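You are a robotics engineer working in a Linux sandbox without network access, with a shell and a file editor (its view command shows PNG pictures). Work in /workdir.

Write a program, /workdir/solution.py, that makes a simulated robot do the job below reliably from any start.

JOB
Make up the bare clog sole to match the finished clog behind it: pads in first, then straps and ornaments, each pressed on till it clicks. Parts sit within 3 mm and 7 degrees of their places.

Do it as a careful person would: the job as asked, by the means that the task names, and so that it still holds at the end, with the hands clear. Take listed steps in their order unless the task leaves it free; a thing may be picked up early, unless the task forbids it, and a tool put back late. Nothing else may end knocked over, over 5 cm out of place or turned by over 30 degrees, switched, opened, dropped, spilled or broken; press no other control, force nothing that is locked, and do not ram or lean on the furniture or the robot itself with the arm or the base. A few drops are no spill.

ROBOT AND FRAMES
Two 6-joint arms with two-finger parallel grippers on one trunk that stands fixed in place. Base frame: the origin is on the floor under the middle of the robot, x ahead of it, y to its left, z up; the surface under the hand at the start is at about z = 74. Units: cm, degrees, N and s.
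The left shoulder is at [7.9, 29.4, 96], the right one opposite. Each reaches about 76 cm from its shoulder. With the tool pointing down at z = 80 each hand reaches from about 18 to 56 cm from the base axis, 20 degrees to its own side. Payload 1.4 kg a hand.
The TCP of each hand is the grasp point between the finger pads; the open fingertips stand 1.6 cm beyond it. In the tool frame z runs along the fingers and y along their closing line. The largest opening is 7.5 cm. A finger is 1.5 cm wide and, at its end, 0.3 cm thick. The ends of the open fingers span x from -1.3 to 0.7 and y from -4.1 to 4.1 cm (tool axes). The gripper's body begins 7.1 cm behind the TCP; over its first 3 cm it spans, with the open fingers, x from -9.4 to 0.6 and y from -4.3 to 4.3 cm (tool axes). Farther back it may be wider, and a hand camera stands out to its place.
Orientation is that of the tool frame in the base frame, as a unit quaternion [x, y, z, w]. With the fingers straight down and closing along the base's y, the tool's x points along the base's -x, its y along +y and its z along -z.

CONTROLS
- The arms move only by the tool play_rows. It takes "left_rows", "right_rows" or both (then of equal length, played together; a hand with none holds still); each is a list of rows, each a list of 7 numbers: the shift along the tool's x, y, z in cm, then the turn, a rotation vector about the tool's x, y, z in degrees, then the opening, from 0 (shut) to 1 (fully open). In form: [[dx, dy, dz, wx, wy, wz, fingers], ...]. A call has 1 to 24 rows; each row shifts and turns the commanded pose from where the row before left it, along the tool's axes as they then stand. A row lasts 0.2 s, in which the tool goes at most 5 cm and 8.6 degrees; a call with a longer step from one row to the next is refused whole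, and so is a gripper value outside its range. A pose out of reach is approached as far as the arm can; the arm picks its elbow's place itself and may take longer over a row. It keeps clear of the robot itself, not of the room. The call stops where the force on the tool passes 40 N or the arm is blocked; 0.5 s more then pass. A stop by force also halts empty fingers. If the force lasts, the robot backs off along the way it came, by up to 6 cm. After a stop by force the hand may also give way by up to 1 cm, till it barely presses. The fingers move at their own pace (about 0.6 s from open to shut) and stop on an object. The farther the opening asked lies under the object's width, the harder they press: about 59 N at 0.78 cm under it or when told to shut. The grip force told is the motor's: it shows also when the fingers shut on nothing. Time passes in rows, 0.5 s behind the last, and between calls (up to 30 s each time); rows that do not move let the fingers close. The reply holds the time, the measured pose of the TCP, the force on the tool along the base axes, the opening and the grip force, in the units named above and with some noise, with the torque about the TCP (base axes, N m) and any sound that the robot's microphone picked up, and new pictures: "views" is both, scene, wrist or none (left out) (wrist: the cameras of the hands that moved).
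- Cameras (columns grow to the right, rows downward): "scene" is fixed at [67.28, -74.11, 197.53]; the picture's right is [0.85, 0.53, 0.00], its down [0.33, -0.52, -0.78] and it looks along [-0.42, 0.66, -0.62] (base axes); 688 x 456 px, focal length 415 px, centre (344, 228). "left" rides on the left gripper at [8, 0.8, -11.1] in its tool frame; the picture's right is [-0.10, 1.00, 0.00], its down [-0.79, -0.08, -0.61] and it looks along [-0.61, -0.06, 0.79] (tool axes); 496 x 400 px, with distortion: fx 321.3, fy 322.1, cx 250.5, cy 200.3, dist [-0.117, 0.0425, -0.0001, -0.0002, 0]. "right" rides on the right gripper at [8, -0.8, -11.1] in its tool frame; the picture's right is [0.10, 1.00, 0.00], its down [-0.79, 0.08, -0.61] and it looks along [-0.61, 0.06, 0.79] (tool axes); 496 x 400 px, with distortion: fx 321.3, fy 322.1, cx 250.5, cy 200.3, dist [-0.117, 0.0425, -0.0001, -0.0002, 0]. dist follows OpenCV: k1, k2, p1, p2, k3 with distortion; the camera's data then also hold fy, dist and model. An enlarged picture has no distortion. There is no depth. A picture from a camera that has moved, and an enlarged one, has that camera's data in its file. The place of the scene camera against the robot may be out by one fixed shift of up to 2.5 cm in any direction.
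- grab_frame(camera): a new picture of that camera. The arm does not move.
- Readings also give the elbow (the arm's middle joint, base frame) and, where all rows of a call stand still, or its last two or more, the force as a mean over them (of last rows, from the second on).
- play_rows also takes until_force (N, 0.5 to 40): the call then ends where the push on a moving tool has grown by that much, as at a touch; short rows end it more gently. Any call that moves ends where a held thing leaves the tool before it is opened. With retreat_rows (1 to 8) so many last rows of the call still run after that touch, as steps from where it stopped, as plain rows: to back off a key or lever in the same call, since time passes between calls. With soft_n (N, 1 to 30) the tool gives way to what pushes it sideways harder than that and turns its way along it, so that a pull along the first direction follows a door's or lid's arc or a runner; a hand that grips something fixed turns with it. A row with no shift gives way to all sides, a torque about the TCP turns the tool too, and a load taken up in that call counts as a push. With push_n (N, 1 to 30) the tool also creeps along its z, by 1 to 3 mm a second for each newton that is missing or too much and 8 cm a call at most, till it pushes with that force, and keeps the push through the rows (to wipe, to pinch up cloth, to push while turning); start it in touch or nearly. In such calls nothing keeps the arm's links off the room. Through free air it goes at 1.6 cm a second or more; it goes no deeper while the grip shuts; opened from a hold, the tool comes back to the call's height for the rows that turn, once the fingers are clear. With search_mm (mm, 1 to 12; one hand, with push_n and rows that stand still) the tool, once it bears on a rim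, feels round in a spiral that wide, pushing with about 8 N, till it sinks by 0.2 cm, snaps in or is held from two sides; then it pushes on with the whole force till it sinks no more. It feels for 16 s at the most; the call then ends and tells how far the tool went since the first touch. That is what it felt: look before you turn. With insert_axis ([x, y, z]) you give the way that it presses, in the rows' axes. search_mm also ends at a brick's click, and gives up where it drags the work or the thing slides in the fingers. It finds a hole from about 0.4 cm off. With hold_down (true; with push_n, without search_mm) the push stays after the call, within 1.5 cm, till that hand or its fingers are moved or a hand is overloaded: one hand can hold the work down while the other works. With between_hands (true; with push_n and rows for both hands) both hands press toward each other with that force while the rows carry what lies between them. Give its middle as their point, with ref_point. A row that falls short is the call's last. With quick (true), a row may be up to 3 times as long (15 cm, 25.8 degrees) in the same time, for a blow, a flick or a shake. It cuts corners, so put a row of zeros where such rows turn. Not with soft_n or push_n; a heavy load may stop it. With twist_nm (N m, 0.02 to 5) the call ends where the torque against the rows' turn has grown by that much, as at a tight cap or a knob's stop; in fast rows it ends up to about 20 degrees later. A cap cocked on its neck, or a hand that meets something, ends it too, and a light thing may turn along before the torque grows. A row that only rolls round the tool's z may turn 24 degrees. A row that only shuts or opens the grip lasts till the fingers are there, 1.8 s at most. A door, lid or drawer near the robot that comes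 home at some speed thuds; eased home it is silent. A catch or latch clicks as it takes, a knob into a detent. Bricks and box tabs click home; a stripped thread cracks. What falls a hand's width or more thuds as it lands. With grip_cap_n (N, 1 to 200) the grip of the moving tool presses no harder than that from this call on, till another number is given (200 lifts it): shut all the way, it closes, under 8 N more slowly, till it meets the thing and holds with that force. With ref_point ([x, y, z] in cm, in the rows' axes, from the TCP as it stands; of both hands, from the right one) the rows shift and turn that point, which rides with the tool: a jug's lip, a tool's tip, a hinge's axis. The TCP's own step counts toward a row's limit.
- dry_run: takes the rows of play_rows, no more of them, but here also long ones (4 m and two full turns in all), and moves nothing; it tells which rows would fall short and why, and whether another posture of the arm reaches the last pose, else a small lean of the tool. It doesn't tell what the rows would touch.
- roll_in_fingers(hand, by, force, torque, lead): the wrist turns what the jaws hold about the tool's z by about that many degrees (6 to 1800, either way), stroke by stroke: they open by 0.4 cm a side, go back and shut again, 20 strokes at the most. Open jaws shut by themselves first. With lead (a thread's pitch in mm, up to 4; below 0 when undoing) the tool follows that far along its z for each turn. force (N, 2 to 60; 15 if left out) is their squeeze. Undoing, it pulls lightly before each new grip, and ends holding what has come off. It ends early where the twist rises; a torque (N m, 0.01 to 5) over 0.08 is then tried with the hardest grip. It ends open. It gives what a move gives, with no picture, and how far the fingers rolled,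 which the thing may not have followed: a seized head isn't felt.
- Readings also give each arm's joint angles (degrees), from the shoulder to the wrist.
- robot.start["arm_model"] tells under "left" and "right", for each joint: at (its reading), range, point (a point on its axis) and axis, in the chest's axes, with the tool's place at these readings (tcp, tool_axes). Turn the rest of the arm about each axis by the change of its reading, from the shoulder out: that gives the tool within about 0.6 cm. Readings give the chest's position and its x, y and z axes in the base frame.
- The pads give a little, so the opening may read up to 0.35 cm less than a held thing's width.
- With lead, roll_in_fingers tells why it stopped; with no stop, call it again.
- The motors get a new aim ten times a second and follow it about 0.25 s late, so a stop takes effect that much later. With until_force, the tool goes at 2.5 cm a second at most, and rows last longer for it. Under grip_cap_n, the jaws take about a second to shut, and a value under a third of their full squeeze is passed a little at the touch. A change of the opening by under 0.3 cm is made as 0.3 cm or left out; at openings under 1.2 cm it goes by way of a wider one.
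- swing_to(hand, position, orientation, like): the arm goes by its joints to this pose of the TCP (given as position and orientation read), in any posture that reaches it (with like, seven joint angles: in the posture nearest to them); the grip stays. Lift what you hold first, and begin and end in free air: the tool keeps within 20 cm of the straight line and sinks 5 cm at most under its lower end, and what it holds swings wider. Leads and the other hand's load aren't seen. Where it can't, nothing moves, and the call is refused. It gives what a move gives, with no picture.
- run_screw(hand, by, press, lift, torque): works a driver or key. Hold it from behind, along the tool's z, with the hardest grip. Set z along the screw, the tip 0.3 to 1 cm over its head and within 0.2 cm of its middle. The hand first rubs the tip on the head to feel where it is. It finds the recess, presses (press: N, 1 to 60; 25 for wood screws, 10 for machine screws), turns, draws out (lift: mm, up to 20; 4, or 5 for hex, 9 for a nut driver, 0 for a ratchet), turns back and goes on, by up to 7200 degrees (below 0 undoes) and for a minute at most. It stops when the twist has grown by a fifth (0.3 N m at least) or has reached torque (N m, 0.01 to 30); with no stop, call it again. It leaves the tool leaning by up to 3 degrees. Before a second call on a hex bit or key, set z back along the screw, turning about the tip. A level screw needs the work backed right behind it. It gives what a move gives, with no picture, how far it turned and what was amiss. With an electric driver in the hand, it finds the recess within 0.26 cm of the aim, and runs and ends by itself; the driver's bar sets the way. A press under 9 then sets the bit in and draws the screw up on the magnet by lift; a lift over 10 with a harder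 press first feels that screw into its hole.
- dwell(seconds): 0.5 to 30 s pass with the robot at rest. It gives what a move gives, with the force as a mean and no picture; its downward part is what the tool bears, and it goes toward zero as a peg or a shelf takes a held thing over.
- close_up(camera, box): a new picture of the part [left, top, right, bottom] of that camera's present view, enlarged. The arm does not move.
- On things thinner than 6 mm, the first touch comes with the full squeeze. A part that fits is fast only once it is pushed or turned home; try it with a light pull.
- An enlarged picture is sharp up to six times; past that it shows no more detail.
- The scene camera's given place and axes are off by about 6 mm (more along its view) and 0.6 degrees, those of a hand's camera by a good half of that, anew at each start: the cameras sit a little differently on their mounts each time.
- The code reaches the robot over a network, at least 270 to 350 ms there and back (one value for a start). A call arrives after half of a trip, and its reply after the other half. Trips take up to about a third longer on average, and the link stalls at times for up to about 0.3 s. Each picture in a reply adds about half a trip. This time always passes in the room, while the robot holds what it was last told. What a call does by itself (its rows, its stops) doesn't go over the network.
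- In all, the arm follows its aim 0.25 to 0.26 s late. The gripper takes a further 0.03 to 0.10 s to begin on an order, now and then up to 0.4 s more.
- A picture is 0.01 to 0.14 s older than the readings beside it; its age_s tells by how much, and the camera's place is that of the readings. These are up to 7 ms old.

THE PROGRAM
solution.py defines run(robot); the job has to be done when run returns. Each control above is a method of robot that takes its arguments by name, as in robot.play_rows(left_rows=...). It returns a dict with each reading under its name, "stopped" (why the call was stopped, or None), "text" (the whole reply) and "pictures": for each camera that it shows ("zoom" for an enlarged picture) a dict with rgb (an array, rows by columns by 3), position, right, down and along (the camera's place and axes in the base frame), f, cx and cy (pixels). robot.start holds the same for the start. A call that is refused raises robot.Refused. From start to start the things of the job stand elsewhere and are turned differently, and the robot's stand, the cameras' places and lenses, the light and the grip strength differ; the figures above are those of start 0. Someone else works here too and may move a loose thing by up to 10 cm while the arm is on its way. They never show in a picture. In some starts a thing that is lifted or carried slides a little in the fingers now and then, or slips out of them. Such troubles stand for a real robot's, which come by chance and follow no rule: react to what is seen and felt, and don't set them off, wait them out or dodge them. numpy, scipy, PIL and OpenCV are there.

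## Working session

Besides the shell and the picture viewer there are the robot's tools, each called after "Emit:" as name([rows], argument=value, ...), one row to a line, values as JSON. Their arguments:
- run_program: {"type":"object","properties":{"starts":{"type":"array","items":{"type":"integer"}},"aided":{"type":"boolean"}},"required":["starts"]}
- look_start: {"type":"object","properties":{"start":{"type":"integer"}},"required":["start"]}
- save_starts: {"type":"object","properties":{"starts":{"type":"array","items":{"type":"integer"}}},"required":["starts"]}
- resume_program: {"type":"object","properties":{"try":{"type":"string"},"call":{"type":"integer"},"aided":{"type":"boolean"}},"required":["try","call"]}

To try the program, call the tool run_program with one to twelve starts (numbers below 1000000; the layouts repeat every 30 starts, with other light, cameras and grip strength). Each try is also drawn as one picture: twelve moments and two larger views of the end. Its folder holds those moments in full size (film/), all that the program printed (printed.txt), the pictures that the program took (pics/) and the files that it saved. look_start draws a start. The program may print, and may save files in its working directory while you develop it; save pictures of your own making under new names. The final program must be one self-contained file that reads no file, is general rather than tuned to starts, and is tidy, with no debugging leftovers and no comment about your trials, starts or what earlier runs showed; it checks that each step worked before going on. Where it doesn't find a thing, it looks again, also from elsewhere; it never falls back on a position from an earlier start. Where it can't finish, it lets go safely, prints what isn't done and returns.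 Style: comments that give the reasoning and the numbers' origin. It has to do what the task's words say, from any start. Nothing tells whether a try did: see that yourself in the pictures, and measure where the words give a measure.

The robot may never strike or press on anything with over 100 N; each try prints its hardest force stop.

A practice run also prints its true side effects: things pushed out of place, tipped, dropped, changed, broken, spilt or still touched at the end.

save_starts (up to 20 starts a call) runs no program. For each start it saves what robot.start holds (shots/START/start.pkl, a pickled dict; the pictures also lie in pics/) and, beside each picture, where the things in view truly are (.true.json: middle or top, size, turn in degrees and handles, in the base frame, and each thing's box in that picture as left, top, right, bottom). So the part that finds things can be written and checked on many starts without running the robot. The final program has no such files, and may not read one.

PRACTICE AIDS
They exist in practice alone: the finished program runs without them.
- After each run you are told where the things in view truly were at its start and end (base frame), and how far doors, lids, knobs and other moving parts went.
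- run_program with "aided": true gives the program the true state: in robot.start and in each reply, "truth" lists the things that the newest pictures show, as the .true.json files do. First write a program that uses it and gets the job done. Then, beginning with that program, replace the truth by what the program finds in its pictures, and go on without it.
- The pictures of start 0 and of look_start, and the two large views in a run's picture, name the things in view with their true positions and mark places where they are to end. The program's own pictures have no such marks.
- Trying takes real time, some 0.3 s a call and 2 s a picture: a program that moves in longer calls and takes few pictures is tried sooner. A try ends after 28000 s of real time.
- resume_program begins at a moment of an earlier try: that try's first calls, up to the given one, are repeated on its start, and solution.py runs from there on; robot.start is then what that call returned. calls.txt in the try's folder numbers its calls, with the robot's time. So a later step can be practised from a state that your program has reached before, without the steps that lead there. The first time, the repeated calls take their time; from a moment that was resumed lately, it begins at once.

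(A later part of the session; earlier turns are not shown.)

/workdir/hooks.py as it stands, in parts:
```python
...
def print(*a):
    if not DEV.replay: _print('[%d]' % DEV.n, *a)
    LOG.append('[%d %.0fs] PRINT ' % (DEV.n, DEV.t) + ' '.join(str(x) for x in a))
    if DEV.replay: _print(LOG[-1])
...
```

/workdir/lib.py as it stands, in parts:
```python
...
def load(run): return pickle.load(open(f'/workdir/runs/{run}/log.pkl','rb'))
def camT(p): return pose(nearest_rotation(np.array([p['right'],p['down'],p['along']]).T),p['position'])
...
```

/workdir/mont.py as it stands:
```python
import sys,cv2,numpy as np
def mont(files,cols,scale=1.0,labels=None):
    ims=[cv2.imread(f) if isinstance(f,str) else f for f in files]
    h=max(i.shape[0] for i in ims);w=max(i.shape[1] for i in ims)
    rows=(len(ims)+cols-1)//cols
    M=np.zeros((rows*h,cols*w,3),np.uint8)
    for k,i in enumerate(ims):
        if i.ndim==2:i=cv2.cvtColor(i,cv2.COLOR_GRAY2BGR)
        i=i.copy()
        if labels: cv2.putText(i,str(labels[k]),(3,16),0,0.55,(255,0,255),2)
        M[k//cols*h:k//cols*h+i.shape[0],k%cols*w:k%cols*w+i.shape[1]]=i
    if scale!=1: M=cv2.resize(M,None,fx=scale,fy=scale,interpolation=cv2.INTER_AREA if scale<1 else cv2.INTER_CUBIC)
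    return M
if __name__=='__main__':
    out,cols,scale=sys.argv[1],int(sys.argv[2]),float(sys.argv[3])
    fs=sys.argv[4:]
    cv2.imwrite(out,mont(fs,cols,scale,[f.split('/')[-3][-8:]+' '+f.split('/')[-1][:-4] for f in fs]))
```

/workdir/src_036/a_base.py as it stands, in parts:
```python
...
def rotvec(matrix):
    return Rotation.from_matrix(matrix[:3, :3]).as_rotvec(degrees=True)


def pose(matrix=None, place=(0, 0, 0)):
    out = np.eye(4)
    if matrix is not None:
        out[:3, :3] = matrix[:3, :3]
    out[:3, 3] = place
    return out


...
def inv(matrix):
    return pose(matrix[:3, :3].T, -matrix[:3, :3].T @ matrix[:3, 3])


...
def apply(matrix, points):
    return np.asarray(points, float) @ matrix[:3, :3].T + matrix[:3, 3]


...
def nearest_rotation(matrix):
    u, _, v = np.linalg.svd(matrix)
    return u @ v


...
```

```bash
cd /workdir && cat src/g_survey.py src/b_vision.py
```

```text
# ----------------------------------------------------------------------------- getting about and looking


class Survey:
    """Moves the hands through free air, and finds out with their cameras where everything is."""

    # Spots to look at, each seen with about 15 cm around it: first the middle of the mat, then its margins.
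    SPOTS = [(44, 12), (30, 8), (58, 10), (56, 34), (42, 36), (28, 34), (28, -12), (42, -12), (56, -12),
             (68, -10), (56, -28), (40, -30), (24, -26), (20, 0), (20, 22), (24, 46), (42, 50), (60, 48),
             (70, 36), (68, 22), (66, 2)]

    def __init__(self, robot):
        self.arms = Arm(robot, "left"), Arm(robot, "right")
        self.bench = Bench()
        self.busy = list(self.arms)      # the arms that aren't parked
        self.sole_in_doubt, self.vain_searches = True, 0

    def gaps(self, arm, q, opening=None):
        """How far the hand and its load would be from the known things, and above the ceiling."""
        balls = Fingers(max(arm.opening, opening or 0, arm.gap)).balls
        if arm.part:
            balls = np.vstack([balls, moved_balls(arm.held, part_balls(arm.part))])
        balls = moved_balls(arm.tool(q), balls)
        return self.bench.clearance(balls, arm.part), (balls[:, 2] - balls[:, 3]).min() - self.bench.ceiling

    def way_up(self, arm, q, opening=None):
        """Angles that lead from these to above the ceiling.

        Backing out along the fingers keeps their place in the camera's view; where something is in the
        way of that, the hand goes straight up. Rather than stretch the elbow, it raises the shoulder.
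        """
        path = [q]
        while len(path) < 20:
            q = path[-1]
            tool, (gap, over) = arm.tool(q), self.gaps(arm, q, opening)
            if over > 1 and gap > 1.5:
                break
            ways = [arm.solve(goal, q, 1.0) for goal in (tool @ shift(z=-2), shift(z=2) @ tool)]
            ways = [way for way in ways if way is not None and arm.bend(way) > min(arm.bend(q), 30)]
            ways.append(q - (0, 2.5, 0, 0, 0, 0))
            path.append(max(ways, key=lambda way: min(self.gaps(arm, way, opening)[0], 1.5)))
        return path

    def go(self, arm, path, opening=None):
        arm.follow(path, opening)
        if arm.stopped:
            raise Setback("the arm was stopped on its way")

    def travel(self, arm, goal, opening=None):
        """Rise and go to these angles by the joints, with the shoulder raised as far as is needed to clear all."""
        rise = self.way_up(arm, arm.q)
        if len(rise) > 1:
            self.go(arm, rise[1:])
        routes = [(arm.q - up, goal - up) for up in np.outer((0, 3, 6, 10, 15, 22), (0, 1, 0, 0, 0, 0))]
        # Close to the shoulder there is no room to raise it: there the hand goes round, 32 cm out and 22 up.
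        routes += [(np.r_[arm.q[0], 10, 90, 80, 90, roll], np.r_[goal[0], 10, 90, 80, 90, goal[5]])
                   for roll in (arm.q[5], goal[5])]
        best = (-np.inf, None)
        for route in routes:
            path = []
            for a, b in zip((arm.q, *route), (*route, goal)):
                way = difference(arm.tool(b), arm.tool(a))
                count = int(np.ceil(max(np.linalg.norm(way[:3]) / 3, np.abs(b - a).max() / 6.5)))
                path += [a + (b - a) * (i + 1) / count for i in range(count)]
            room = min(min(np.subtract(self.gaps(arm, q, opening), (1, 0))) - 5 * (not arm.allows(q, 0))
                       for q in path + [goal])
            best = max(best, (room, path), key=lambda option: option[0])
            if room > 0:
                break
        self.go(arm, best[1] + [goal], opening)

    def use(self, arm):
        """Only one arm is over the work at a time; the other waits beside its shoulder, 22 cm up."""
        for other in self.busy:
            if other is not arm:
                self.travel(other, other.solve(shift(26, 1.37 * other.points[0, 1], BENCH_Z + 23) @ DOWN))
        self.busy = [arm] if arm else []

    def look(self, arm, point, distance, yaw=0, tilt=0, roll=0):
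        """A picture with the point a little above the fingertips, from as near the wished angles as can be."""
        for _, more, lean_more, scale in sorted((abs(a) / 2 + abs(b) + 60 * abs(c - 1), a, b, c) for a in (0, -25, 25)
                                                for b in range(-24, 57, 8) for c in (1, 0.85, 1.2, 1.45)):
            tool = turn(z=arm.bearing(point)) @ turn(y=-tilt - lean_more) @ turn(x=roll) @ turn(z=yaw + more) @ DOWN
            tool = shift(*(point - apply(tool @ arm.mount, scale * distance * unit(np.array([0, -0.3, 1]))))) @ tool
            q = arm.solve(tool)
            if q is not None and tilt + lean_more < 45 and min(self.gaps(arm, q)) > 2:
                self.use(arm)
                self.travel(arm, q, None if arm.part else 0.5)
                shot = arm.shoot()
                self.bench.note_mat(shot)
                return shot
        return None

    def look_at(self, point, distance, yaw=0):
        """As look, with the nearer arm if it can."""
        for arm in sorted(self.arms, key=lambda arm: np.linalg.norm(arm.points[0] - point) - 8 * (arm in self.busy)):
            shot = self.look(arm, point, distance, yaw)
            if shot:
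                return shot
        return None

    def shots(self, spots, z=BENCH_Z):
        """Pictures of these spots. After each search in vain they are taken from another side."""
        distance, yaw = ((32, 0), (27, 45), (27, -45))[self.vain_searches % 3]
        for spot in spots:
            shot = self.look_at(np.array([*spot, z]), distance, yaw)
            if shot:
                yield shot

    def not_found(self, name):
        self.vain_searches += 1
        return Setback(f"{name} is nowhere to be seen")

    def find_sole(self):
        sole = self.bench.sole
        spots = ([] if sole.pose is None else [sole.pose[:2, 3]]) + self.SPOTS
        for shot in self.shots(spots, BENCH_Z + SOLE_HEIGHT):
            fit = search_sole(sole, shot)
            if fit:
                self.sole_in_doubt = False
                return sole.put(fit.place)
        raise self.not_found("the sole")

    def calibrate(self):
        """Show each camera its own fingers and the sole from seven sides."""
        sole, sightings, finger_fits = self.bench.sole, [], []
        for arm in sorted(self.arms, key=lambda arm: arm not in self.busy):
            for yaw, tilt, roll, distance in ((0, 0, 0, 28), (50, 10, 0, 28), (75, 25, 12, 28), (10, 30, 20, 36),
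                                              (-10, 30, -20, 28), (-75, 20, -12, 28), (-45, 0, 0, 34)):
                shot = self.look(arm, sole.pose[:3, 3], distance, yaw, tilt, roll)
                fit = shot and fit_near(sole, shot, sole.pose, (2, 1.5, 3, 4), (24, 16, 10, 6, 4, 3, 2))
                if shot and fit.score < 0.8:
                    fit = search_sole(sole, shot)
                if fit:
                    sightings.append((shot, fit))
                    sole.put(fit.place)
            finger_fits += [(arm, fit) for fit in self.see_fingers(arm)]
        if min(sum(shot.arm is arm for shot, _ in sightings) for arm in self.arms) < 4 or len(finger_fits) < 2:
            raise Setback("too few of the pictures could be made out")
        place, miss = calibrate(self.arms, sightings, finger_fits)
        sole.put(place)
        if miss > 0.6:      # the wrist's sag, which changes with its posture, leaves up to 0.4
            raise Setback("the pictures don't agree")
        return True

    def see_fingers(self, arm):
        """Fits of the fingers' outline. Wide open, their distance apart also tells how far away they are."""
        arm.set_fingers(FULL_OPENING)
        shot = arm.shoot()
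        tool, spread = inv(arm.mount), (0.4, 0.4, 0.4, 0.3, 0.3, 0.3)
        fit = Fit(shot.fingers, [(shot.view, shot.view.blank(), np.eye(4))], tool, tool, spread, (14, 10, 6, 4, 3, 2))
        if fit.score < 0.6:
            return []
        zoom = arm.zoom(shot, arm.tool()[:3, 3], 11)
        return [Fit(zoom.fingers, [(zoom.view, zoom.view.blank(), np.eye(4))], tool, tool, spread, (4, 3, 2), fit.pose)]

    def close_up(self, shot, part, place):
        points = part.solid.points
        return shot.arm.zoom(shot, apply(place, points.mean(0)), 1.6 * np.ptp(points, axis=0).max() + 3)

    def confirm(self, part, shot, place):
        """Refit a likely part in an enlarged picture; gives its pose if it fits well, and better than the other pad."""
        zoom, others = self.close_up(shot, part, place), self.bench.in_front(part, place, shot)
        rivals = [pad for pad in self.bench.pads if isinstance(part, Pad) and pad is not part and not pad.seated]
        fits = [fit_part(kind, zoom, place, (0.5, 0.2, 1, 10), (12, 8, 5, 3, 2), others) for kind in [part] + rivals]
        return fits[0].place if fits[0].merit > 0.45 and fits[0].merit >= max(fit.merit for fit in fits) else None

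    def find_pattern(self, clog):
        """Find the finished clog behind the sole, by way of its red or its blue strap."""
        x, y = self.bench.sole.pose[:2, 3]
        top = BENCH_Z + RISER[2] + SOLE_HEIGHT
        for shot in self.shots([(max(x + 18, 60) + a, y + b) for a in (0, 8, -8) for b in (0, -12, 12)], top):
            guesses = [fit.place @ turn(z=spin) @ inv(strap.seat) for strap in clog.parts[-2:] for spin in (0, 180)
                       for fit in search_part(strap, shot, top - strap.depth)[:1] if lean(fit.place) < 45]
            fits = [fit_near(clog, shot, guess, (1, 0.3, 1, 6), (12, 8, 6, 4, 3, 2)) for guess in guesses]
            fit = max(fits, key=lambda fit: fit.count, default=None)
            if fit and fit.score > 0.45 and fit.count > 50:
                return clog.put(fit.place)
        raise self.not_found("the finished clog")

    def read_pattern(self):
        """Read off which strap of the finished clog carries the flower, and how that is turned."""
        bench = self.bench
        pads, straps, (*_, flower) = make_parts()
        clog, half = Sole(pads + straps), np.array(RISER) / 2
        for part in clog.parts:
            part.seated = True
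        self.find_pattern(clog)
        bench.pattern = [Block(clog.pose, (-half[0], -half[1], -RISER[2] - SOLE_HEIGHT), (half[0], half[1], 0)),
                         Block(clog.pose, (-0.5, -4.5, 0), (10.2, 4.5, 6.4))]
        bench.ceiling = BENCH_Z + CLOG_HEIGHT
        for distance, yaw in ((24, 0), (30, 30), (30, -30), (38, 0)):
            crown = apply(straps[1].pose, (0, 0, straps[1].height + 1))
            shot = self.look_at(crown, distance, yaw)
            if shot:
                clog.put(fit_near(clog, shot, clog.pose, (1, 0.5, 1, 3), (14, 10, 6, 4, 3, 2)).place)
                zoom = shot.arm.zoom(shot, crown, 13)
                fits = [(fit_part(flower, zoom, strap.pose @ shift(z=strap.height) @ turn(z=spin), (0.5, 0.4, 1, 15),
                                  (20, 12, 8, 5, 3, 2)), i)
                        for i, strap in enumerate(straps) for spin in (0, 15, 30, 45)]
                fit, chosen = max(fits, key=lambda pair: pair[0].merit)
                if fit.merit > 0.4 and fit.shown > 0.9:
                    break
        else:
            raise Setback("the finished clog's ornaments can't be made out")
        *brass, flower = bench.ornaments
        for i, strap in enumerate(bench.straps):
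            ornament = flower if i == chosen else brass.pop()
            ornament.strap, ornament.seat = strap, strap.seat @ shift(z=strap.height + 0.06)
        # From this far the turn reads to about 3 degrees, so the nearest round angle is taken.
        flower.seat = flower.seat @ turn(z=round(wrap(heading(inv(clog.pose) @ fit.place), 60), -1))
        return True

    def missing(self):
        held = [arm.part for arm in self.arms]
        bench = self.bench      # the big parts come first, since they carry brass too
        return [part for part in bench.straps + bench.pads + bench.ornaments if part.pose is None and part not in held]

    def scan(self, shot):
        """Look in a picture for the parts whose place isn't known."""
        bench, sole = self.bench, self.bench.sole
        for part in self.missing():
            fits = search_part(part, shot, BENCH_Z, bench.known())[:3]
            if part.handled:
                floor = sole.pose[2, 3] - isinstance(part, Pad) * part.depth / 2
                higher = search_part(part, shot, floor, bench.known(sole))
                fits = [fit for fit in higher if sole.bears(fit.place)][:2] + fits
            for fit in fits:
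                part.pose = self.confirm(part, shot, fit.place)
                if part.pose is not None:
                    break

    def has_gone(self, thing, colour, shot):
        """Whether a picture shows the place of a thing, but hardly any of its colour there or within 8 pixels."""
        seen = inv(shot.camera) @ thing.pose
        points = apply(seen, thing.solid.points)
        if points[:, 2].min() < 6 or shot.view.holds(shot.view.project(points)).mean() < 0.7:
            return False
        drawn = thing.solid.paint(shot.view, seen, shot.view.blank())
        shown = drawn & (1 - shot.hidden(self.bench.in_front(thing, thing.pose, shot)))
        near = cv2.dilate(shown, np.ones((17, 17))) & (likeness(colour, shot.view.rgb) > 0.5)
        return shown.sum() > 0.6 * drawn.sum() and near.sum() < 0.15 * shown.sum()

    def update(self, shot):
        """Someone may have moved things: forget those that a picture shows to be gone, and look for them in it."""
        for part in self.bench.loose():
            if part.pose is not None and self.has_gone(part, part.colour, shot):
                part.lose(part.pose[:3, 3])
        self.scan(shot)

    def find_parts(self, wanted):
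        """Look for the missing parts, first where they were last. Only `wanted` has to be found."""
        spots = [part.last for part in self.missing() if part.last is not None]
        shots = self.shots(spots + self.SPOTS * (wanted.pose is None))
        while self.missing() and (shot := next(shots, None)):
            self.scan(shot)
        for part in self.missing():
            part.last = None
        if wanted.pose is None:
            raise self.not_found("it")


# ----------------------------------------------------------------------------- pictures


class View:
    """One picture with its lens. Points are given in the camera's frame (right, down, along)."""

    def __init__(self, picture):
        self.rgb = cv2.GaussianBlur(picture["rgb"].astype(np.float32), (0, 0), 0.6)
        self.focal = np.array([picture["f"], picture.get("fy", picture["f"])])
        self.centre = np.array([picture["cx"], picture["cy"]])
        self.k1, self.k2 = picture["dist"][:2] if "dist" in picture else (0.0, 0.0)
        self.size = np.array(self.rgb.shape[1::-1])
        self.dots = None

    def project(self, points):
        flat = points[..., :2] / np.maximum(points[..., 2:], 1.0)
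        r2 = np.minimum((flat ** 2).sum(-1, keepdims=True), 1.5)   # the lens model ends at the corners
        return self.centre + self.focal * flat * (1 + self.k1 * r2 + self.k2 * r2 ** 2)

    def rays(self, pixels):
        seen = flat = (np.asarray(pixels, float) - self.centre) / self.focal
        for _ in range(6):
            r2 = (flat ** 2).sum(-1, keepdims=True)
            flat = seen / (1 + self.k1 * r2 + self.k2 * r2 ** 2)
        return np.concatenate([flat, np.ones_like(flat[..., :1])], -1)

    def holds(self, pixels, margin=4):
        return ((pixels > margin) & (pixels < self.size - 1 - margin)).all(-1)

    def blank(self):
        return np.zeros(self.rgb.shape[:2], np.uint8)

    def bright_dots(self):
        """Centres of the small pale specks in the picture: the straps' stitches."""
        if self.dots is None:
            pale = self.rgb.min(2)
            speck = cv2.morphologyEx(pale, cv2.MORPH_TOPHAT, np.ones((13, 13)))
            half = cv2.dilate(speck, np.ones((7, 7))) / 2
            _, labels, stats, _ = cv2.connectedComponentsWithStats(((speck > half) & (half > 8)).astype(np.uint8))
            weight = (speck - half + 1).ravel()
            sums = [np.bincount(labels.ravel(), weight * k)[1:]
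                    for k in (*np.indices(pale.shape).reshape(2, -1)[::-1], 1)]
            sized = (stats[1:, 4] >= 3) & (stats[1:, 4] < 300)
            self.dots = (np.c_[sums[0], sums[1]] / sums[2][:, None])[sized]
        return self.dots


def sample(image, pixels):
    """Bilinear samples of an image at an array of pixels of any shape."""
    if pixels.size == 0:
        return np.zeros(pixels.shape[:-1] + image.shape[2:], image.dtype)
    grid = pixels.astype(np.float32).reshape(-1, pixels.shape[-2], 2)
    out = cv2.remap(image, grid, None, cv2.INTER_LINEAR, borderMode=cv2.BORDER_REPLICATE)
    return out.reshape(pixels.shape[:-1] + image.shape[2:])


def likeness(colour, rgb):
    """How much pixels look like a material, 0 to 1.

    The tests use differences over the sum of the channels, which shade and exposure leave alone;
    each limit lies about midway between the material and the mat or wood that it is seen against.
    """
    r, g, b = np.moveaxis(rgb, -1, 0)
    total = r + g + b + 30
    warm, sunny = (r - g) / total, (g - b) / total
    if colour == "mat":
        margin = np.minimum(-warm - 0.035, sunny + 0.035)
    elif colour == "wood":
        margin = np.minimum(np.minimum(warm - 0.015, sunny - 0.02), (total - 230) / 1500)
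    elif colour == "pad":
        margin = np.minimum(np.minimum(warm - sunny - 0.05, 0.16 + 2 * sunny - warm), (520 - total) / 1500)
    elif colour == "red":
        margin = warm - 2 * np.abs(sunny) - 0.12
    elif colour == "blue":
        margin = np.minimum(-sunny - 0.07, -warm - sunny - 0.13)
    elif colour == "yellow":
        margin = np.minimum(np.minimum(sunny - warm - 0.01, warm + 0.025), sunny - 0.035)
    elif colour == "white":
        margin = np.minimum((np.minimum(r, b) - 105) / 900, 0.075 - np.abs(warm) - np.abs(sunny))
    elif colour == "bright":
        margin = np.minimum(warm + 0.04, (r - 60) / 900)
    else:       # the dark grey fingers
        margin = np.minimum(warm + 0.05, (330 - total) / 1500)
    return 1 / (1 + np.exp(np.clip(-50 * margin, -30, 30)))


def find_edges(view, pixels, normals, reach, colour, plain=False):
    """Where, along each outward normal, the material ends: offsets in pixels, and which were found.

    A plain edge is one where the material only has to get darker (a rim of the wooden sole).
    Colour picks the edge; its place is the peak of the plain gradient, which has no bias.
    """
    offsets = np.arange(-reach - 3, reach + 3.01, 0.5)
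    line = pixels[:, None] + normals[:, None] * offsets[None, :, None]
    sideways = normals[:, None, ::-1] * (1, -1)
    strip = sum(sample(view.rgb, line + k * sideways) for k in (-1, 0, 1)) / 3
    alike, fall = likeness(colour, strip), strip[:, 4:-8] - strip[:, 8:-4]
    if plain:
        slope, trust = fall.sum(2) / 1.7, alike[:, :-12]
    else:
        slope, trust = np.linalg.norm(fall, axis=2), alike[:, :-12] * (1 - 0.6 * alike[:, 12:])
    offsets, i = offsets[6:-6], np.arange(len(pixels))
    best = np.sqrt(np.maximum(slope, 0)) * trust * np.exp(-0.5 * (offsets / reach) ** 2)
    k = np.clip(best.argmax(1), 1, len(offsets) - 2)
    trusted = trust[i, k] > 0.25
    for _ in range(3):
        k = np.clip(k + np.sign(slope[i, k + 1] - slope[i, k - 1]).astype(int)
                    * (np.maximum(slope[i, k + 1], slope[i, k - 1]) > slope[i, k]), 1, len(offsets) - 2)
    before, peak, after = slope[i, k - 1], slope[i, k], slope[i, k + 1]
    fraction = np.clip(0.5 * (before - after) / np.minimum(before - 2 * peak + after, -1e-6), -1, 1)
    return offsets[k] + 0.5 * fraction, trusted & (peak > 6) & (peak >= before) & (peak >= after)


class Solid:
    """A closed surface through a stack of rings, for outlines and for what it hides."""

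    def __init__(self, rings):
        rings = np.asarray(rings, float)
        caps = np.repeat(rings.mean(1, keepdims=True), rings.shape[1], 1)
        rings = np.concatenate([caps[:1], rings, caps[-1:]])
        self.points = rings.reshape(-1, 3)
        here = np.arange(len(self.points)).reshape(rings.shape[:2])
        beside = np.roll(here, -1, 1)
        self.faces = np.stack([here[:-1], beside[:-1], beside[1:], here[1:]], -1).reshape(-1, 4)
        corners = self.points[self.faces]
        self.middles = corners.mean(1)
        normals = np.cross(corners[:, 2] - corners[:, 0], corners[:, 3] - corners[:, 1])
        self.normals = unit(normals) * np.sign((normals * self.middles).sum())
        face = here[:-1]
        # Each edge: its two points, then the two faces that meet in it.
        self.edges = np.concatenate([
            np.stack([here[1:-1], beside[1:-1], face[:-1], face[1:]], -1).reshape(-1, 4),
            np.stack([here[1:-2], here[2:-1], face[1:-1], np.roll(face, 1, 1)[1:-1]], -1).reshape(-1, 4)])

    @classmethod
    def prism(cls, outline, levels):
        """An outline drawn up through (height, scale) levels."""
        return cls([np.c_[outline * scale, np.full(len(outline), z)] for z, scale in levels])

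    def facing(self, seen_at):
        return ((self.middles - inv(seen_at)[:3, 3]) * self.normals).sum(1) < 0

    def paint(self, view, seen_at, mask):
        pixels = np.round(view.project(apply(seen_at, self.points)) * 16).astype(np.int32)
        for corners in pixels[self.faces[self.facing(seen_at)]]:
            cv2.fillConvexPoly(mask, corners, 1, cv2.LINE_8, 4)
        return mask

    def outline(self, view, seen_at):
        """Points on the outline every 5 pixels: on the solid, in the picture, and their outward normals."""
        facing = self.facing(seen_at)
        edges = self.edges[facing[self.edges[:, 2]] != facing[self.edges[:, 3]]]
        pixels = view.project(apply(seen_at, self.points))
        pieces = pixels[edges[:, 1]] - pixels[edges[:, 0]]
        ends = np.r_[0, np.cumsum(np.linalg.norm(pieces, axis=1))]
        at = np.arange(1, ends[-1], np.clip(ends[-1] / 60, 1, 5))
        i = np.searchsorted(ends, at) - 1
        share = ((at - ends[i]) / np.diff(ends)[i])[:, None]
        edges = edges[i]
        points = self.points[edges[:, 0]] * (1 - share) + self.points[edges[:, 1]] * share
        pixels = view.project(apply(seen_at, points))
        bulge = points + 0.01 * (self.normals[edges[:, 2]] + self.normals[edges[:, 3]])
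        normals = unit(pieces[i])[:, ::-1] * (1, -1)
        normals *= np.sign(((view.project(apply(seen_at, bulge)) - pixels) * normals).sum(1))[:, None]
        return points, pixels, normals


class Cues:
    """What a picture says about a model: points on it, each seen so far off along a direction."""

    def __init__(self, view, hidden, reach):
        self.view, self.hidden, self.reach = view, hidden, reach
        self.rows, self.wanted = np.zeros((0, 8)), 0
        self.seat = np.eye(4)    # while a seated part adds its cues to the sole's: its place there
        self.floor = -np.inf     # below this height a seated part is inside the sole

    def in_sight(self, points, pixels):
        return self.view.holds(pixels) & (sample(self.hidden, pixels) == 0) & (points[:, 2] > self.floor)

    def edges(self, points, pixels, normals, colour, plain=False, noise=1.0):
        keep = self.in_sight(points, pixels)
        if keep.any():
            points, pixels, normals = points[keep], pixels[keep], normals[keep]
            offsets, found = find_edges(self.view, pixels, normals, self.reach, colour, plain)
            self.add(points[found], (pixels + normals * offsets[:, None])[found], normals[found], noise)
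            self.wanted += len(points)

    def outline(self, solid, seen_at, colour, noise=1.0):
        points, pixels, normals = solid.outline(self.view, seen_at)
        outer = sample(solid.paint(self.view, seen_at, self.view.blank()), pixels + 2.5 * normals) == 0
        self.edges(points[outer], pixels[outer], normals[outer], colour, noise=noise)

    def rim(self, points, outward, seen_at, colour, plain=True, noise=1.0):
        """An edge of a level face; `outward` lies in the face and points away from its material."""
        pixels = self.view.project(apply(seen_at, points))
        ahead = self.view.project(apply(seen_at, points + 0.01 * np.cross(outward, (0, 0, 1)))) - pixels
        normals = unit(ahead)[:, ::-1] * (1, -1)
        beyond = self.view.project(apply(seen_at, points + 0.01 * outward)) - pixels
        self.edges(points, pixels, normals * np.sign((normals * beyond).sum(1))[:, None], colour, plain, noise)

    def dots(self, points, pixels):
        """Stitches: each takes the nearest speck, and fixes both image axes."""
        specks = self.view.bright_dots()
        keep = self.in_sight(points, pixels)
        if len(specks) and keep.any():
            gaps = np.linalg.norm(pixels[keep, None] - specks, axis=2)
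            near = gaps.min(1) < self.reach
            for axis in np.eye(2):
                self.add(points[keep][near], specks[gaps.argmin(1)[near]], np.tile(axis, (near.sum(), 1)), 0.35)
            self.wanted += 2 * keep.sum()

    def add(self, points, pixels, normals, noise):
        rows = np.c_[apply(self.seat, points), pixels, normals, np.full(len(points), noise)]
        self.rows = np.vstack([self.rows, rows])

    def misses(self, seen_at):
        """For each cue: by how many pixels the model misses it, its noise, and how a step of the model changes that."""
        points, pixels, normals, noise = np.split(self.rows, (3, 5, 7), axis=1)
        seen = apply(seen_at, points)
        pull = normals * self.view.focal / seen[:, 2:]
        pull = np.c_[pull, -(pull * seen[:, :2]).sum(1) / seen[:, 2]] @ seen_at[:3, :3]
        miss = ((self.view.project(seen) - pixels) * normals).sum(1)
        return np.c_[miss, noise, pull, np.radians(np.cross(points, pull))]


class Fit:
    """A model's pose, refined from a guess on one picture or more.

    Each sight is a view, its mask of what is hidden, and the pose in the camera's frame of the frame that
    the guess is given in. `spread` says how far the guess may be off, along and about `axes`; it keeps
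    whatever the pictures can't tell near the guess. `score` is the share of the visible features that
    were found where the result puts them, and `count` their number.
    """

    def __init__(self, model, sights, guess, axes, spread, reaches, start=None):
        self.pose = guess if start is None else start
        turned = np.kron(np.eye(2), guess[:3, :3].T @ axes[:3, :3]) / spread
        stiffness = turned @ turned.T
        for reach in reaches:
            self.score, self.count = 0.0, 0
            found = [(Cues(view, hidden, reach), frame) for view, hidden, frame in sights]
            for cues, frame in found:
                model.look_for(cues, frame @ self.pose)
            if sum(len(cues.rows) for cues, _ in found) < 10:
                return
            for _ in range(4):
                rows = np.vstack([cues.misses(frame @ self.pose) for cues, frame in found])
                miss, noise, slopes = rows[:, 0], rows[:, 1], rows[:, 2:]
                # Cauchy weights drop false edges; a wide search makes all of them less certain.
                scale = max(0.6, reach / 4)
                weight = 1 / (1 + (miss / scale) ** 2) / (noise * scale * 2) ** 2
                drift = unstep(inv(guess) @ self.pose)
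                change = np.linalg.solve(slopes.T * weight @ slopes + stiffness,
                                         slopes.T @ (weight * miss) + stiffness @ drift)
                self.pose = self.pose @ step(-change)
            self.count = int((np.abs(miss) < 1.3).sum())
            self.score = self.count / sum(cues.wanted for cues, _ in found)
```

```bash
cd /workdir && ls; ls runs* 2>/dev/null | tail -30; cat dev.py hooks.py; cat lib.py
```

```text
__pycache__
ba.pkl
build.sh
cal.pkl
dev.py
devlib.py
dryrows.pkl
e.py
e1.py
ed.py
exp.py
hooks.py
j.pkl
k.pkl
kin.py
lib.py
mont.py
orn.pkl
pics
raw.py
replay.py
runs
shots
sight
sm.sh
solution.py
solution_036.py
src
src_021
src_024
src_026
src_028
src_030
src_033
src_034
src_036
start0
straps.pkl
t1.py
t10.py
t11.py
t12.py
t13.py
t14.py
t15.py
t16.py
t17.py
t18.py
t19.py
t2.py
t20.py
t21.py
t22.py
t23.py
t24.py
t25.py
t26.py
t27.py
t28.py
t29.py
t3.py
t30.py
t31.py
t32.py
t33.py
t34.py
t35.py
t36.py
t37.py
t38.py
t39.py
t4.py
t40.py
t41.py
t42.py
t43.py
t44.py
t45.py
t46.py
t47.py
t48.py
t49.py
t5.py
t50.py
t51.py
t52.py
t53.py
t54.py
t55.py
t56.py
t57.py
t58.py
t59.py
t6.py
t60.py
t61.py
t62.py
t63.py
t64.py
t65.py
t66.py
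t67.py
t68.py
t69.py
t7.py
t70.py
t71.py
t72.py
t73.py
t74.py
t75.py
t76.py
t77.py
t78.py
t8.py
t9.py
tab.py
tp.py
tp2.py
tp3.py
tp4.py
tr.py
u.py
v
x1.py
x10.py
x11.py
x12.py
x2.py
x3.py
x4.py
x5.py
x6.py
035_start140
036_start210
036_start211
036_start213
036_start222
036_start227
036_start228
036_start232
036_start233
036_start234
036_start236
036_start237
036_start238
037_start182
037_start185
037_start187
037_start188
037_start189
037_start193
037_start195
037_start196
037_start199
037_start201
037_start205
037_start239
038_start199
039_start199
040_start199
041_start199
042_start199


# ============================== dev harness (not part of the final program)
import pickle, time, traceback, os, sys
np.set_printoptions(suppress=True, linewidth=200, precision=2)
class DEV:
    replies = []; fits = []; n = 0; truth = {}; job = None; t = 0; replay = False
class Rec:
    def __init__(s, robot):
        s.robot = robot; s.start = robot.start; s.Refused = getattr(robot, 'Refused', Exception); s.keep('start', {}, robot.start)
    def keep(s, name, kw, r):
        d = dict(r); DEV.t = r.get('time_s', DEV.t)
        if r.get('truth'):
            for nm in {t['name'] for t in r['truth']}: DEV.truth[nm] = [t for t in r['truth'] if t['name'] == nm]
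            DEV.fresh = {t['name'] for t in r['truth']}
        DEV.n = len(DEV.replies)
        if not DEV.replay:
            d['pictures'] = {k: {**p, 'rgb': cv2.imencode('.png', p['rgb'], [16, 1])[1]} for k, p in (r.get('pictures') or {}).items()}
        DEV.replies.append((name, kw, d))
        if name != 'start':
            for l in r.get('text', '').split('\n'):
                if l and not l.startswith(('left_', 'right_', 'time', 'chest', 'left joints', 'right joints', 'stops so far')) and name == 'play_rows': say('   TEXT', l[:200])
    def __getattr__(s, name):
        def call(**kw):
            r = getattr(s.robot, name)(**kw); s.keep(name, kw, r); return r
        return call
LOG = []
def say(*a):
    LOG.append('[%d %.0fs] ' % (DEV.n, DEV.t) + ' '.join(str(x) for x in a))
    if DEV.replay: print(LOG[-1])
TN = {'long pad': 'long clog pad', 'round pad': 'round clog pad', 'yellow strap': 'yellow clog strap', 'red strap': 'red clog strap', 'blue strap': 'blue clog strap'}
def centre(thing, place):
    if isinstance(thing, Sole): return apply(place, (0, 0, -1.7))
    return apply(place, (0, 0, (thing.height + .55) / 2 if isinstance(thing, Strap) else .45 if isinstance(thing, Ornament) else .4))
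def vs_truth(thing, place):
    nm = 'bare clog sole' if isinstance(thing, Sole) else TN.get(thing.name, thing.name); c = centre(thing, place)
    if nm not in DEV.truth: return ''
    t = min(DEV.truth[nm], key=lambda t: np.linalg.norm(c - t['centre']))
    return 'vs truth%s %s yaw %.1f/%s tilt %s' % ('' if nm in DEV.fresh else '(old)', c - t['centre'], heading(place), t['yaw'], t['tilt'])
_fit_near = fit_near
def fit_near(thing, shot, place, spread, reaches, others=()):
    f = _fit_near(thing, shot, place, spread, reaches, others); DEV.fits.append((DEV.n, thing, shot, f, shot.hidden(others) if DEV.replay else None)) if DEV.replay else None
    return f
def hook(cls, name, after=None, before=None):
    old = getattr(cls, name) if not isinstance(cls, dict) else cls[name]
    def new(*a, **k):
        if before: before(*a, **k)
        r = old(*a, **k)
        if after: after(r, *a, **k)
        return r
    if isinstance(cls, dict): cls[name] = new
    else: setattr(cls, name, new)
_run = run
def run(robot):
    t0 = time.process_time()
    try: _run(Rec(robot))
    except Exception: say('EXC', traceback.format_exc()[-1500:]); print('EXC', traceback.format_exc()[-600:])
    if not DEV.replay:
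        pickle.dump(DEV.replies, open('replies.pkl', 'wb')); open('log.txt', 'w').write('\n'.join(LOG))
    print('cpu %.0f' % (time.process_time() - t0))
def dbg(thing, shot, fit):
    if DEV.replay: DEV.fits.append((DEV.n, thing, shot, fit, shot.hidden()))
class Hybrid:
    """recorded replies up to call n, then the live robot"""
    def __init__(s, robot, run, n):
        s.R = pickle.load(open('/workdir/runs/%s/replies.pkl' % run, 'rb'))[:n + 1]; s.i = 0; s.robot = robot; s.start = s.dec(s.R[0][2]); s.Refused = robot.Refused
    def dec(s, r): return {**r, 'pictures': {k: {**p, 'rgb': cv2.imdecode(p['rgb'], 1)} for k, p in r['pictures'].items()}}
    def __getattr__(s, name):
        def call(**kw):
            s.i += 1
            if s.i < len(s.R):
                assert s.R[s.i][0] == name, ('DIVERGED', s.i, name)
                if s.i == len(s.R) - 1 and getattr(DEV, 'cut', None): DEV.cut_now = True
                return s.dec(s.R[s.i][2])
            return getattr(s.robot, name)(**kw)
        return call
def resume(run_, n):
    global run
    inner = run
    def run(robot): inner(Hybrid(robot, run_, n))
def snap(name, shot): cv2.imwrite(name + '.png', np.clip(shot.view.rgb[..., ::-1], 0, 255).astype(np.uint8))
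def _cal(r, arms, sightings, ff):
    say('calib miss %.2f' % r[1], 'n', len(sightings), 'scores', [round(f.score, 2) for _, f in sightings], 'fing', [round(f.score, 2) for _, f in ff], vs_truth(DEV.job.bench.sole, r[0]))
    for a in arms: say('   ', a.side, a.offsets, a.foot, unstep(inv(a.given_mount) @ a.mount))
hook(globals(), 'calibrate', _cal)
hook(Survey, '__init__', lambda r, s, robot: setattr(DEV, 'job', s))
hook(Survey, 'read_pattern', lambda r, s: say('PATTERN', s.bench.pattern[0].pose[:3, 3], '%.1f' % heading(s.bench.pattern[0].pose), [(o.name[:3], o.strap.name[:3], round(float(heading(o.seat)), 1)) for o in s.bench.ornaments]))
hook(Survey, 'confirm', lambda r, s, part, shot, place: say('  confirm', part.name, place[:3, 3], 'REJECTED' if r is None else 'lean %.0f ' % lean(r) + vs_truth(part, r)))
hook(Survey, 'find_parts', lambda r, s, wanted: s.missing() and say('find_parts missing', [p.name for p in s.missing()]))
hook(Survey, 'find_sole', lambda r, s: say('find_sole', s.bench.sole.pose[:3, 3], '%.1f' % heading(s.bench.sole.pose)))
hook(Survey, 'has_gone', lambda r, s, thing, colour, shot: r and say('GONE', getattr(thing, 'name', 'sole')))
hook(Planner, 'next_move', lambda m, s, part: say('MOVE', part.name, part.pose[:2, 3], 'lean %.0f' % lean(part.pose), m.arm.side, 'tilt %.0f' % (180 - lean(part.pose @ m.grasp.tool)), 'width', m.grasp.width, 'home' if m.kind == 'seat' else m.kind + ' to %s lean %.0f' % (m.to[:2, 3], lean(m.to))))
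hook(Job, 'see_held', lambda r, s, arm, *a: say('  held gap %.2f' % arm.gap, unstep(arm.held @ DEV.grasp.tool), 'score %.2f' % r.score, vs_truth(arm.part, arm.tool() @ arm.held)))
hook(Job, 'feel_height', lambda r, s, arm, part, *a: say('  felt z %.2f seen %.2f' % (part.pose[2, 3], DEV.z0)), lambda s, arm, part, *a: setattr(DEV, 'z0', part.pose[2, 3]))
hook(Job, 'come_over', before=lambda s, part, move, *a: setattr(DEV, 'grasp', move.grasp))
hook(Job, 'see_sole', lambda r, s, *a: say('  sole', s.bench.sole.pose[:3, 3], '%.1f score %.2f' % (heading(s.bench.sole.pose), DEV.lastfit.score), vs_truth(s.bench.sole, s.bench.sole.pose)))
hook(Job, 'offset', lambda r, s, arm, seat: say('    off', r, 'load %.1f' % arm.load))
hook(Job, 'feel_in', lambda r, s, arm, seat: say('IN', arm.part.name, r, 'steps', DEV.n - DEV.n0), lambda s, arm, seat: setattr(DEV, 'n0', DEV.n))
hook(Job, "gauge", lambda r, s, pad: say('MEASURE', pad.name, None if r is None else unstep(r), 'score %.2f' % DEV.lastfit.score, vs_truth(pad, pad.pose)))
hook(Job, 'let_go', before=lambda s, arm, opening: say('  let go, load %.1f gap %.2f' % (arm.load, arm.gap)))
hook(Fit, '__init__', lambda r, s, *a, **k: setattr(DEV, 'lastfit', s))
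hook(Arm, 'touch_down', lambda r, arm, far: say('  touch_down', r, 'load %.1f' % arm.load, 'clicked' if arm.clicked else ''))
hook(Arm, "settle_at", lambda r, arm, goal: say("  settle", r, "steps", DEV.n - DEV.n2, difference(arm.tool(), goal)), lambda *a: setattr(DEV, "n2", DEV.n))
def _press(r, arm, point, hardest):
    say('PRESS', [round(d[arm.side + '_wrist_force'][2]) for nm, _, d in DEV.replies[DEV.n1 + 1:]], 'CLICK' if arm.clicked else 'no click', 'STOPPED' if arm.stopped else '')
hook(Arm, 'press', _press, lambda *a: setattr(DEV, 'n1', DEV.n))
_print = print
def print(*a):
    if not DEV.replay: _print('[%d]' % DEV.n, *a)
    LOG.append('[%d %.0fs] PRINT ' % (DEV.n, DEV.t) + ' '.join(str(x) for x in a))
    if DEV.replay: _print(LOG[-1])
def say(*a):
    LOG.append('[%d %.0fs] ' % (DEV.n, DEV.t) + ' '.join(str(x) for x in a))
    if DEV.replay: _print(LOG[-1])
hook(Arm, 'set_fingers', lambda r, arm, o: o == 0 and say('  gripped gap %.2f of %.2f' % (arm.gap, DEV.grasp.width)))
hook(Job, 'touch', before=lambda s, arm, part, grasp: say('TOUCH', arm.side, 'tilt %.0f' % (180 - lean(part.pose @ grasp.tool)), 'q', arm.q))
hook(Job, 'lift_off', lambda r, s, arm, g: say('LIFT off ok'))
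import glob as _g
for _f in sorted(_g.glob('/workdir/%s/*.py'%__import__('os').environ.get('SRC','src'))): exec(compile(open(_f).read(),_f,'exec'),globals())
import pickle,json,time,sys
from mont import mont
np.set_printoptions(suppress=True,linewidth=200,precision=3)
def load(run): return pickle.load(open(f'/workdir/runs/{run}/log.pkl','rb'))
def camT(p): return pose(nearest_rotation(np.array([p['right'],p['down'],p['along']]).T),p['position'])
def bgr(i): return np.ascontiguousarray(np.clip(i[...,::-1],0,255).astype(np.uint8))
def overlay(view,model,M,hidden=None,im=None,reach=2):
    im=bgr(view.rgb) if im is None else im; c=Cues(view,view.blank() if hidden is None else hidden,reach); model.look_for(c,M)
    if len(c.rows):
        R=c.rows; u=view.project(apply(M,R[:,:3])); miss=abs(((u-R[:,3:5])*R[:,5:7]).sum(1))
        for q,m in zip(u,miss): cv2.circle(im,(int(q[0]*16),int(q[1]*16)),14,(0,255,0) if m<1.3 else (255,0,255),-1,cv2.LINE_AA,4)
    return im
```

```bash
cd /workdir && ls runs/037_start199 runs/037_start199/pics | head -20; ls runs/037_start199/pics | awk -F_ '$1>=620 && $1<=745' | grep png | tr '\n' ' '; sed -n 590,680p runs/037_start199/calls.txt | cut -c1-200; cat mont.py
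```

```text
runs/037_start199:
calls.txt
film
film.png
pics
printed.txt
solution.py

runs/037_start199/pics:
000_left.json
000_left.png
000_right.json
000_right.png
000_scene.json
000_scene.png
004_left.json
004_left.png
006_left.json
006_left.png
009_left.json
621_left.png 622_zoom.png 647_left.png 648_zoom.png 651_left.png 652_zoom.png 654_left.png 656_left.png 657_zoom.png 663_left.png 664_zoom.png 670_left.png 671_zoom.png 678_left.png 679_zoom.png 685_left.png 686_zoom.png 692_left.png 693_zoom.png 701_left.png 702_zoom.png 708_left.png 709_zoom.png 715_left.png 716_zoom.png 727_left.png 728_zoom.png 730_left.png 731_zoom.png 590 936.7 s play_rows
591 938.0 s play_rows
592 940.1 s play_rows
593 941.6 s play_rows
594 943.0 s play_rows
595 943.6 s close_up
596 946.2 s play_rows
597 949.1 s play_rows
598 950.5 s play_rows
599 951.0 s close_up
600 952.8 s play_rows
601 954.2 s play_rows
602 956.1 s play_rows
603 957.4 s play_rows
604 958.0 s close_up
605 959.3 s play_rows
606 960.4 s play_rows
607 961.5 s play_rows
608 962.7 s play_rows
609 963.8 s play_rows
610 965.2 s play_rows
611 965.7 s close_up
612 967.0 s play_rows
613 968.2 s play_rows
614 969.3 s play_rows
615 970.4 s play_rows
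616 971.5 s play_rows
617 972.8 s play_rows
618 973.3 s close_up
619 974.7 s play_rows
620 975.8 s play_rows
621 976.9 s play_rows
622 978.0 s play_rows
623 979.1 s play_rows
624 980.3 s play_rows
625 980.9 s close_up
626 982.2 s play_rows
627 983.4 s play_rows
628 984.5 s play_rows
629 985.6 s play_rows
630 986.7 s play_rows
631 988.0 s play_rows
632 988.6 s close_up
633 989.9 s play_rows
634 990.9 s play_rows
635 992.1 s play_rows
636 993.1 s play_rows
637 994.3 s play_rows
638 995.6 s play_rows
639 996.3 s close_up
640 997.6 s play_rows
641 998.9 s play_rows
642 1000.2 s play_rows
643 1001.5 s play_rows
644 1003.2 s play_rows
645 1004.3 s play_rows
646 1005.5 s play_rows
647 1006.8 s play_rows
648 1007.4 s close_up
649 1008.7 s play_rows
650 1009.8 s play_rows
651 1010.9 s play_rows
652 1012.1 s play_rows
653 1013.3 s play_rows
654 1014.6 s play_rows
655 1015.2 s close_up
656 1016.5 s play_rows
657 1017.7 s play_rows
658 1018.8 s play_rows
659 1019.8 s play_rows
660 1020.9 s play_rows
661 1022.2 s play_rows
662 1022.7 s close_up
663 1024.4 s play_rows
664 1025.9 s play_rows
665 1027.6 s play_rows
666 1029.2 s play_rows
667 1030.6 s play_rows
668 1032.7 s play_rows
669 1034.4 s play_rows
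670 1037.0 s play_rows
671 1040.1 s play_rows
672 1041.4 s play_rows
673 1042.1 s close_up
674 1044.6 s play_rows
675 1046.0 s play_rows
676 1046.5 s close_up
677 1048.2 s play_rows
678 1049.3 s play_rows
679 1050.3 s play_rows
680 1051.5 s play_rows
import sys,cv2,numpy as np
def mont(files,cols,scale=1.0,labels=None):
    ims=[cv2.imread(f) if isinstance(f,str) else f for f in files]
    h=max(i.shape[0] for i in ims);w=max(i.shape[1] for i in ims)
    rows=(len(ims)+cols-1)//cols
    M=np.zeros((rows*h,cols*w,3),np.uint8)
    for k,i in enumerate(ims):
        if i.ndim==2:i=cv2.cvtColor(i,cv2.COLOR_GRAY2BGR)
        i=i.copy()
        if labels: cv2.putText(i,str(labels[k]),(3,16),0,0.55,(255,0,255),2)
        M[k//cols*h:k//cols*h+i.shape[0],k%cols*w:k%cols*w+i.shape[1]]=i
    if scale!=1: M=cv2.resize(M,None,fx=scale,fy=scale,interpolation=cv2.INTER_AREA if scale<1 else cv2.INTER_CUBIC)
    return M
if __name__=='__main__':
    out,cols,scale=sys.argv[1],int(sys.argv[2]),float(sys.argv[3])
    fs=sys.argv[4:]
    cv2.imwrite(out,mont(fs,cols,scale,[f.split('/')[-3][-8:]+' '+f.split('/')[-1][:-4] for f in fs]))
```

```bash
cd /workdir && python3 - <<'E'
from lib import *
import glob
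prev=None
for f in sorted(glob.glob('runs/037_start199/pics/*_left.json')):
    n=int(f.split('/')[-1].split('_')[0])
    if 647<=n<=740:
        p=json.load(open(f)); T=camT(p)
        # nominal tool from camera
        mount=pose(nearest_rotation(np.array([[-0.10,1,0],[-0.79,-0.08,-0.61],[-0.61,-0.06,0.79]]).T),(8,0.8,-11.1))
        tool=T@inv(mount)
        tip=apply(tool,(0,0,1.6))
        print(n,'tip',tip,'rot',None if prev is None else rotvec(tool[:3,:3]@prev[:3,:3].T), 'z',tool[:3,2], 'y',tool[:3,1])
        if prev is None or n==656: prev=tool
E
ls runs/037_start199/pics | awk -F_ '$1>=716 && $1<=735' | tr '\n' ' '; ls runs/04[0-2]_start199/* | head -40
python3 mont.py v/a.png 4 0.8 runs/037_start199/pics/{654_left,656_left,663_left,678_left,692_left,708_left,715_left,727_left}.png
```

```text
647 tip [41.646 -7.247 76.629] rot None z [-0.209 -0.451 -0.868] y [ 0.948 -0.311 -0.067]
651 tip [54.204  4.943 86.341] rot [ 4.152 -0.465 51.417] z [ 0.201 -0.386 -0.9  ] y [ 0.833  0.551 -0.05 ]
654 tip [54.609  3.82  84.915] rot [ 4.002 -0.834 50.99 ] z [ 0.204 -0.387 -0.899] y [ 0.837  0.545 -0.044]
656 tip [54.607  4.079 82.827] rot [ 3.7   -0.45  50.772] z [ 0.199 -0.394 -0.897] y [ 0.839  0.541 -0.051]
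663 tip [54.511  4.04  81.969] rot [ 0.739  0.306 -0.016] z [ 0.194 -0.383 -0.903] y [ 0.839  0.542 -0.049]
670 tip [54.518  3.923 81.989] rot [ 0.563  0.157 -0.136] z [ 0.196 -0.386 -0.902] y [ 0.84   0.54  -0.048]
678 tip [54.567  4.082 81.88 ] rot [0.499 0.271 0.139] z [ 0.196 -0.386 -0.901] y [ 0.838  0.544 -0.051]
685 tip [54.517  4.178 81.874] rot [0.508 0.405 0.183] z [ 0.194 -0.386 -0.902] y [ 0.837  0.544 -0.052]
692 tip [54.485  4.27  81.84 ] rot [0.656 0.359 0.193] z [ 0.195 -0.383 -0.903] y [ 0.837  0.545 -0.05 ]
701 tip [54.484  4.303 81.829] rot [0.765 0.261 0.168] z [ 0.196 -0.382 -0.903] y [ 0.837  0.544 -0.048]
708 tip [54.322  4.456 81.837] rot [1.063 0.291 0.281] z [ 0.197 -0.376 -0.905] y [ 0.836  0.546 -0.045]
715 tip [54.259  4.464 81.853] rot [ 1.468  0.334 -0.007] z [ 0.194 -0.371 -0.908] y [ 0.839  0.542 -0.042]
727 tip [39.26   6.926 85.396] rot [ 7.335  3.419 13.262] z [ 0.216 -0.227 -0.95 ] y [ 0.69   0.724 -0.016]
730 tip [41.999  4.351 76.322] rot [ 7.266  3.299 13.44 ] z [ 0.219 -0.227 -0.949] y [ 0.688  0.726 -0.015]
716_zoom.json 716_zoom.png 727_left.json 727_left.png 728_zoom.json 728_zoom.png 730_left.json 730_left.png 731_zoom.json 731_zoom.png runs/040_start199/calls.txt
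runs/040_start199/film.png
runs/040_start199/printed.txt
runs/040_start199/solution.py
runs/041_start199/calls.txt
runs/041_start199/film.png
runs/041_start199/printed.txt
runs/041_start199/solution.py
runs/042_start199/calls.txt
runs/042_start199/film.png
runs/042_start199/printed.txt
runs/042_start199/solution.py

runs/040_start199/film:
00_808s.png
01_808s.png
02_808s.png
03_823s.png
04_823s.png
05_823s.png
06_823s.png
07_823s.png
08_823s.png
09_823s.png
10_823s.png
11_823s.png

runs/040_start199/pics:
557_scene.json
557_scene.png

runs/041_start199/film:
00_819s.png
01_864s.png
02_864s.png
03_911s.png
04_960s.png
05_960s.png
06_1012s.png
07_1012s.png
```

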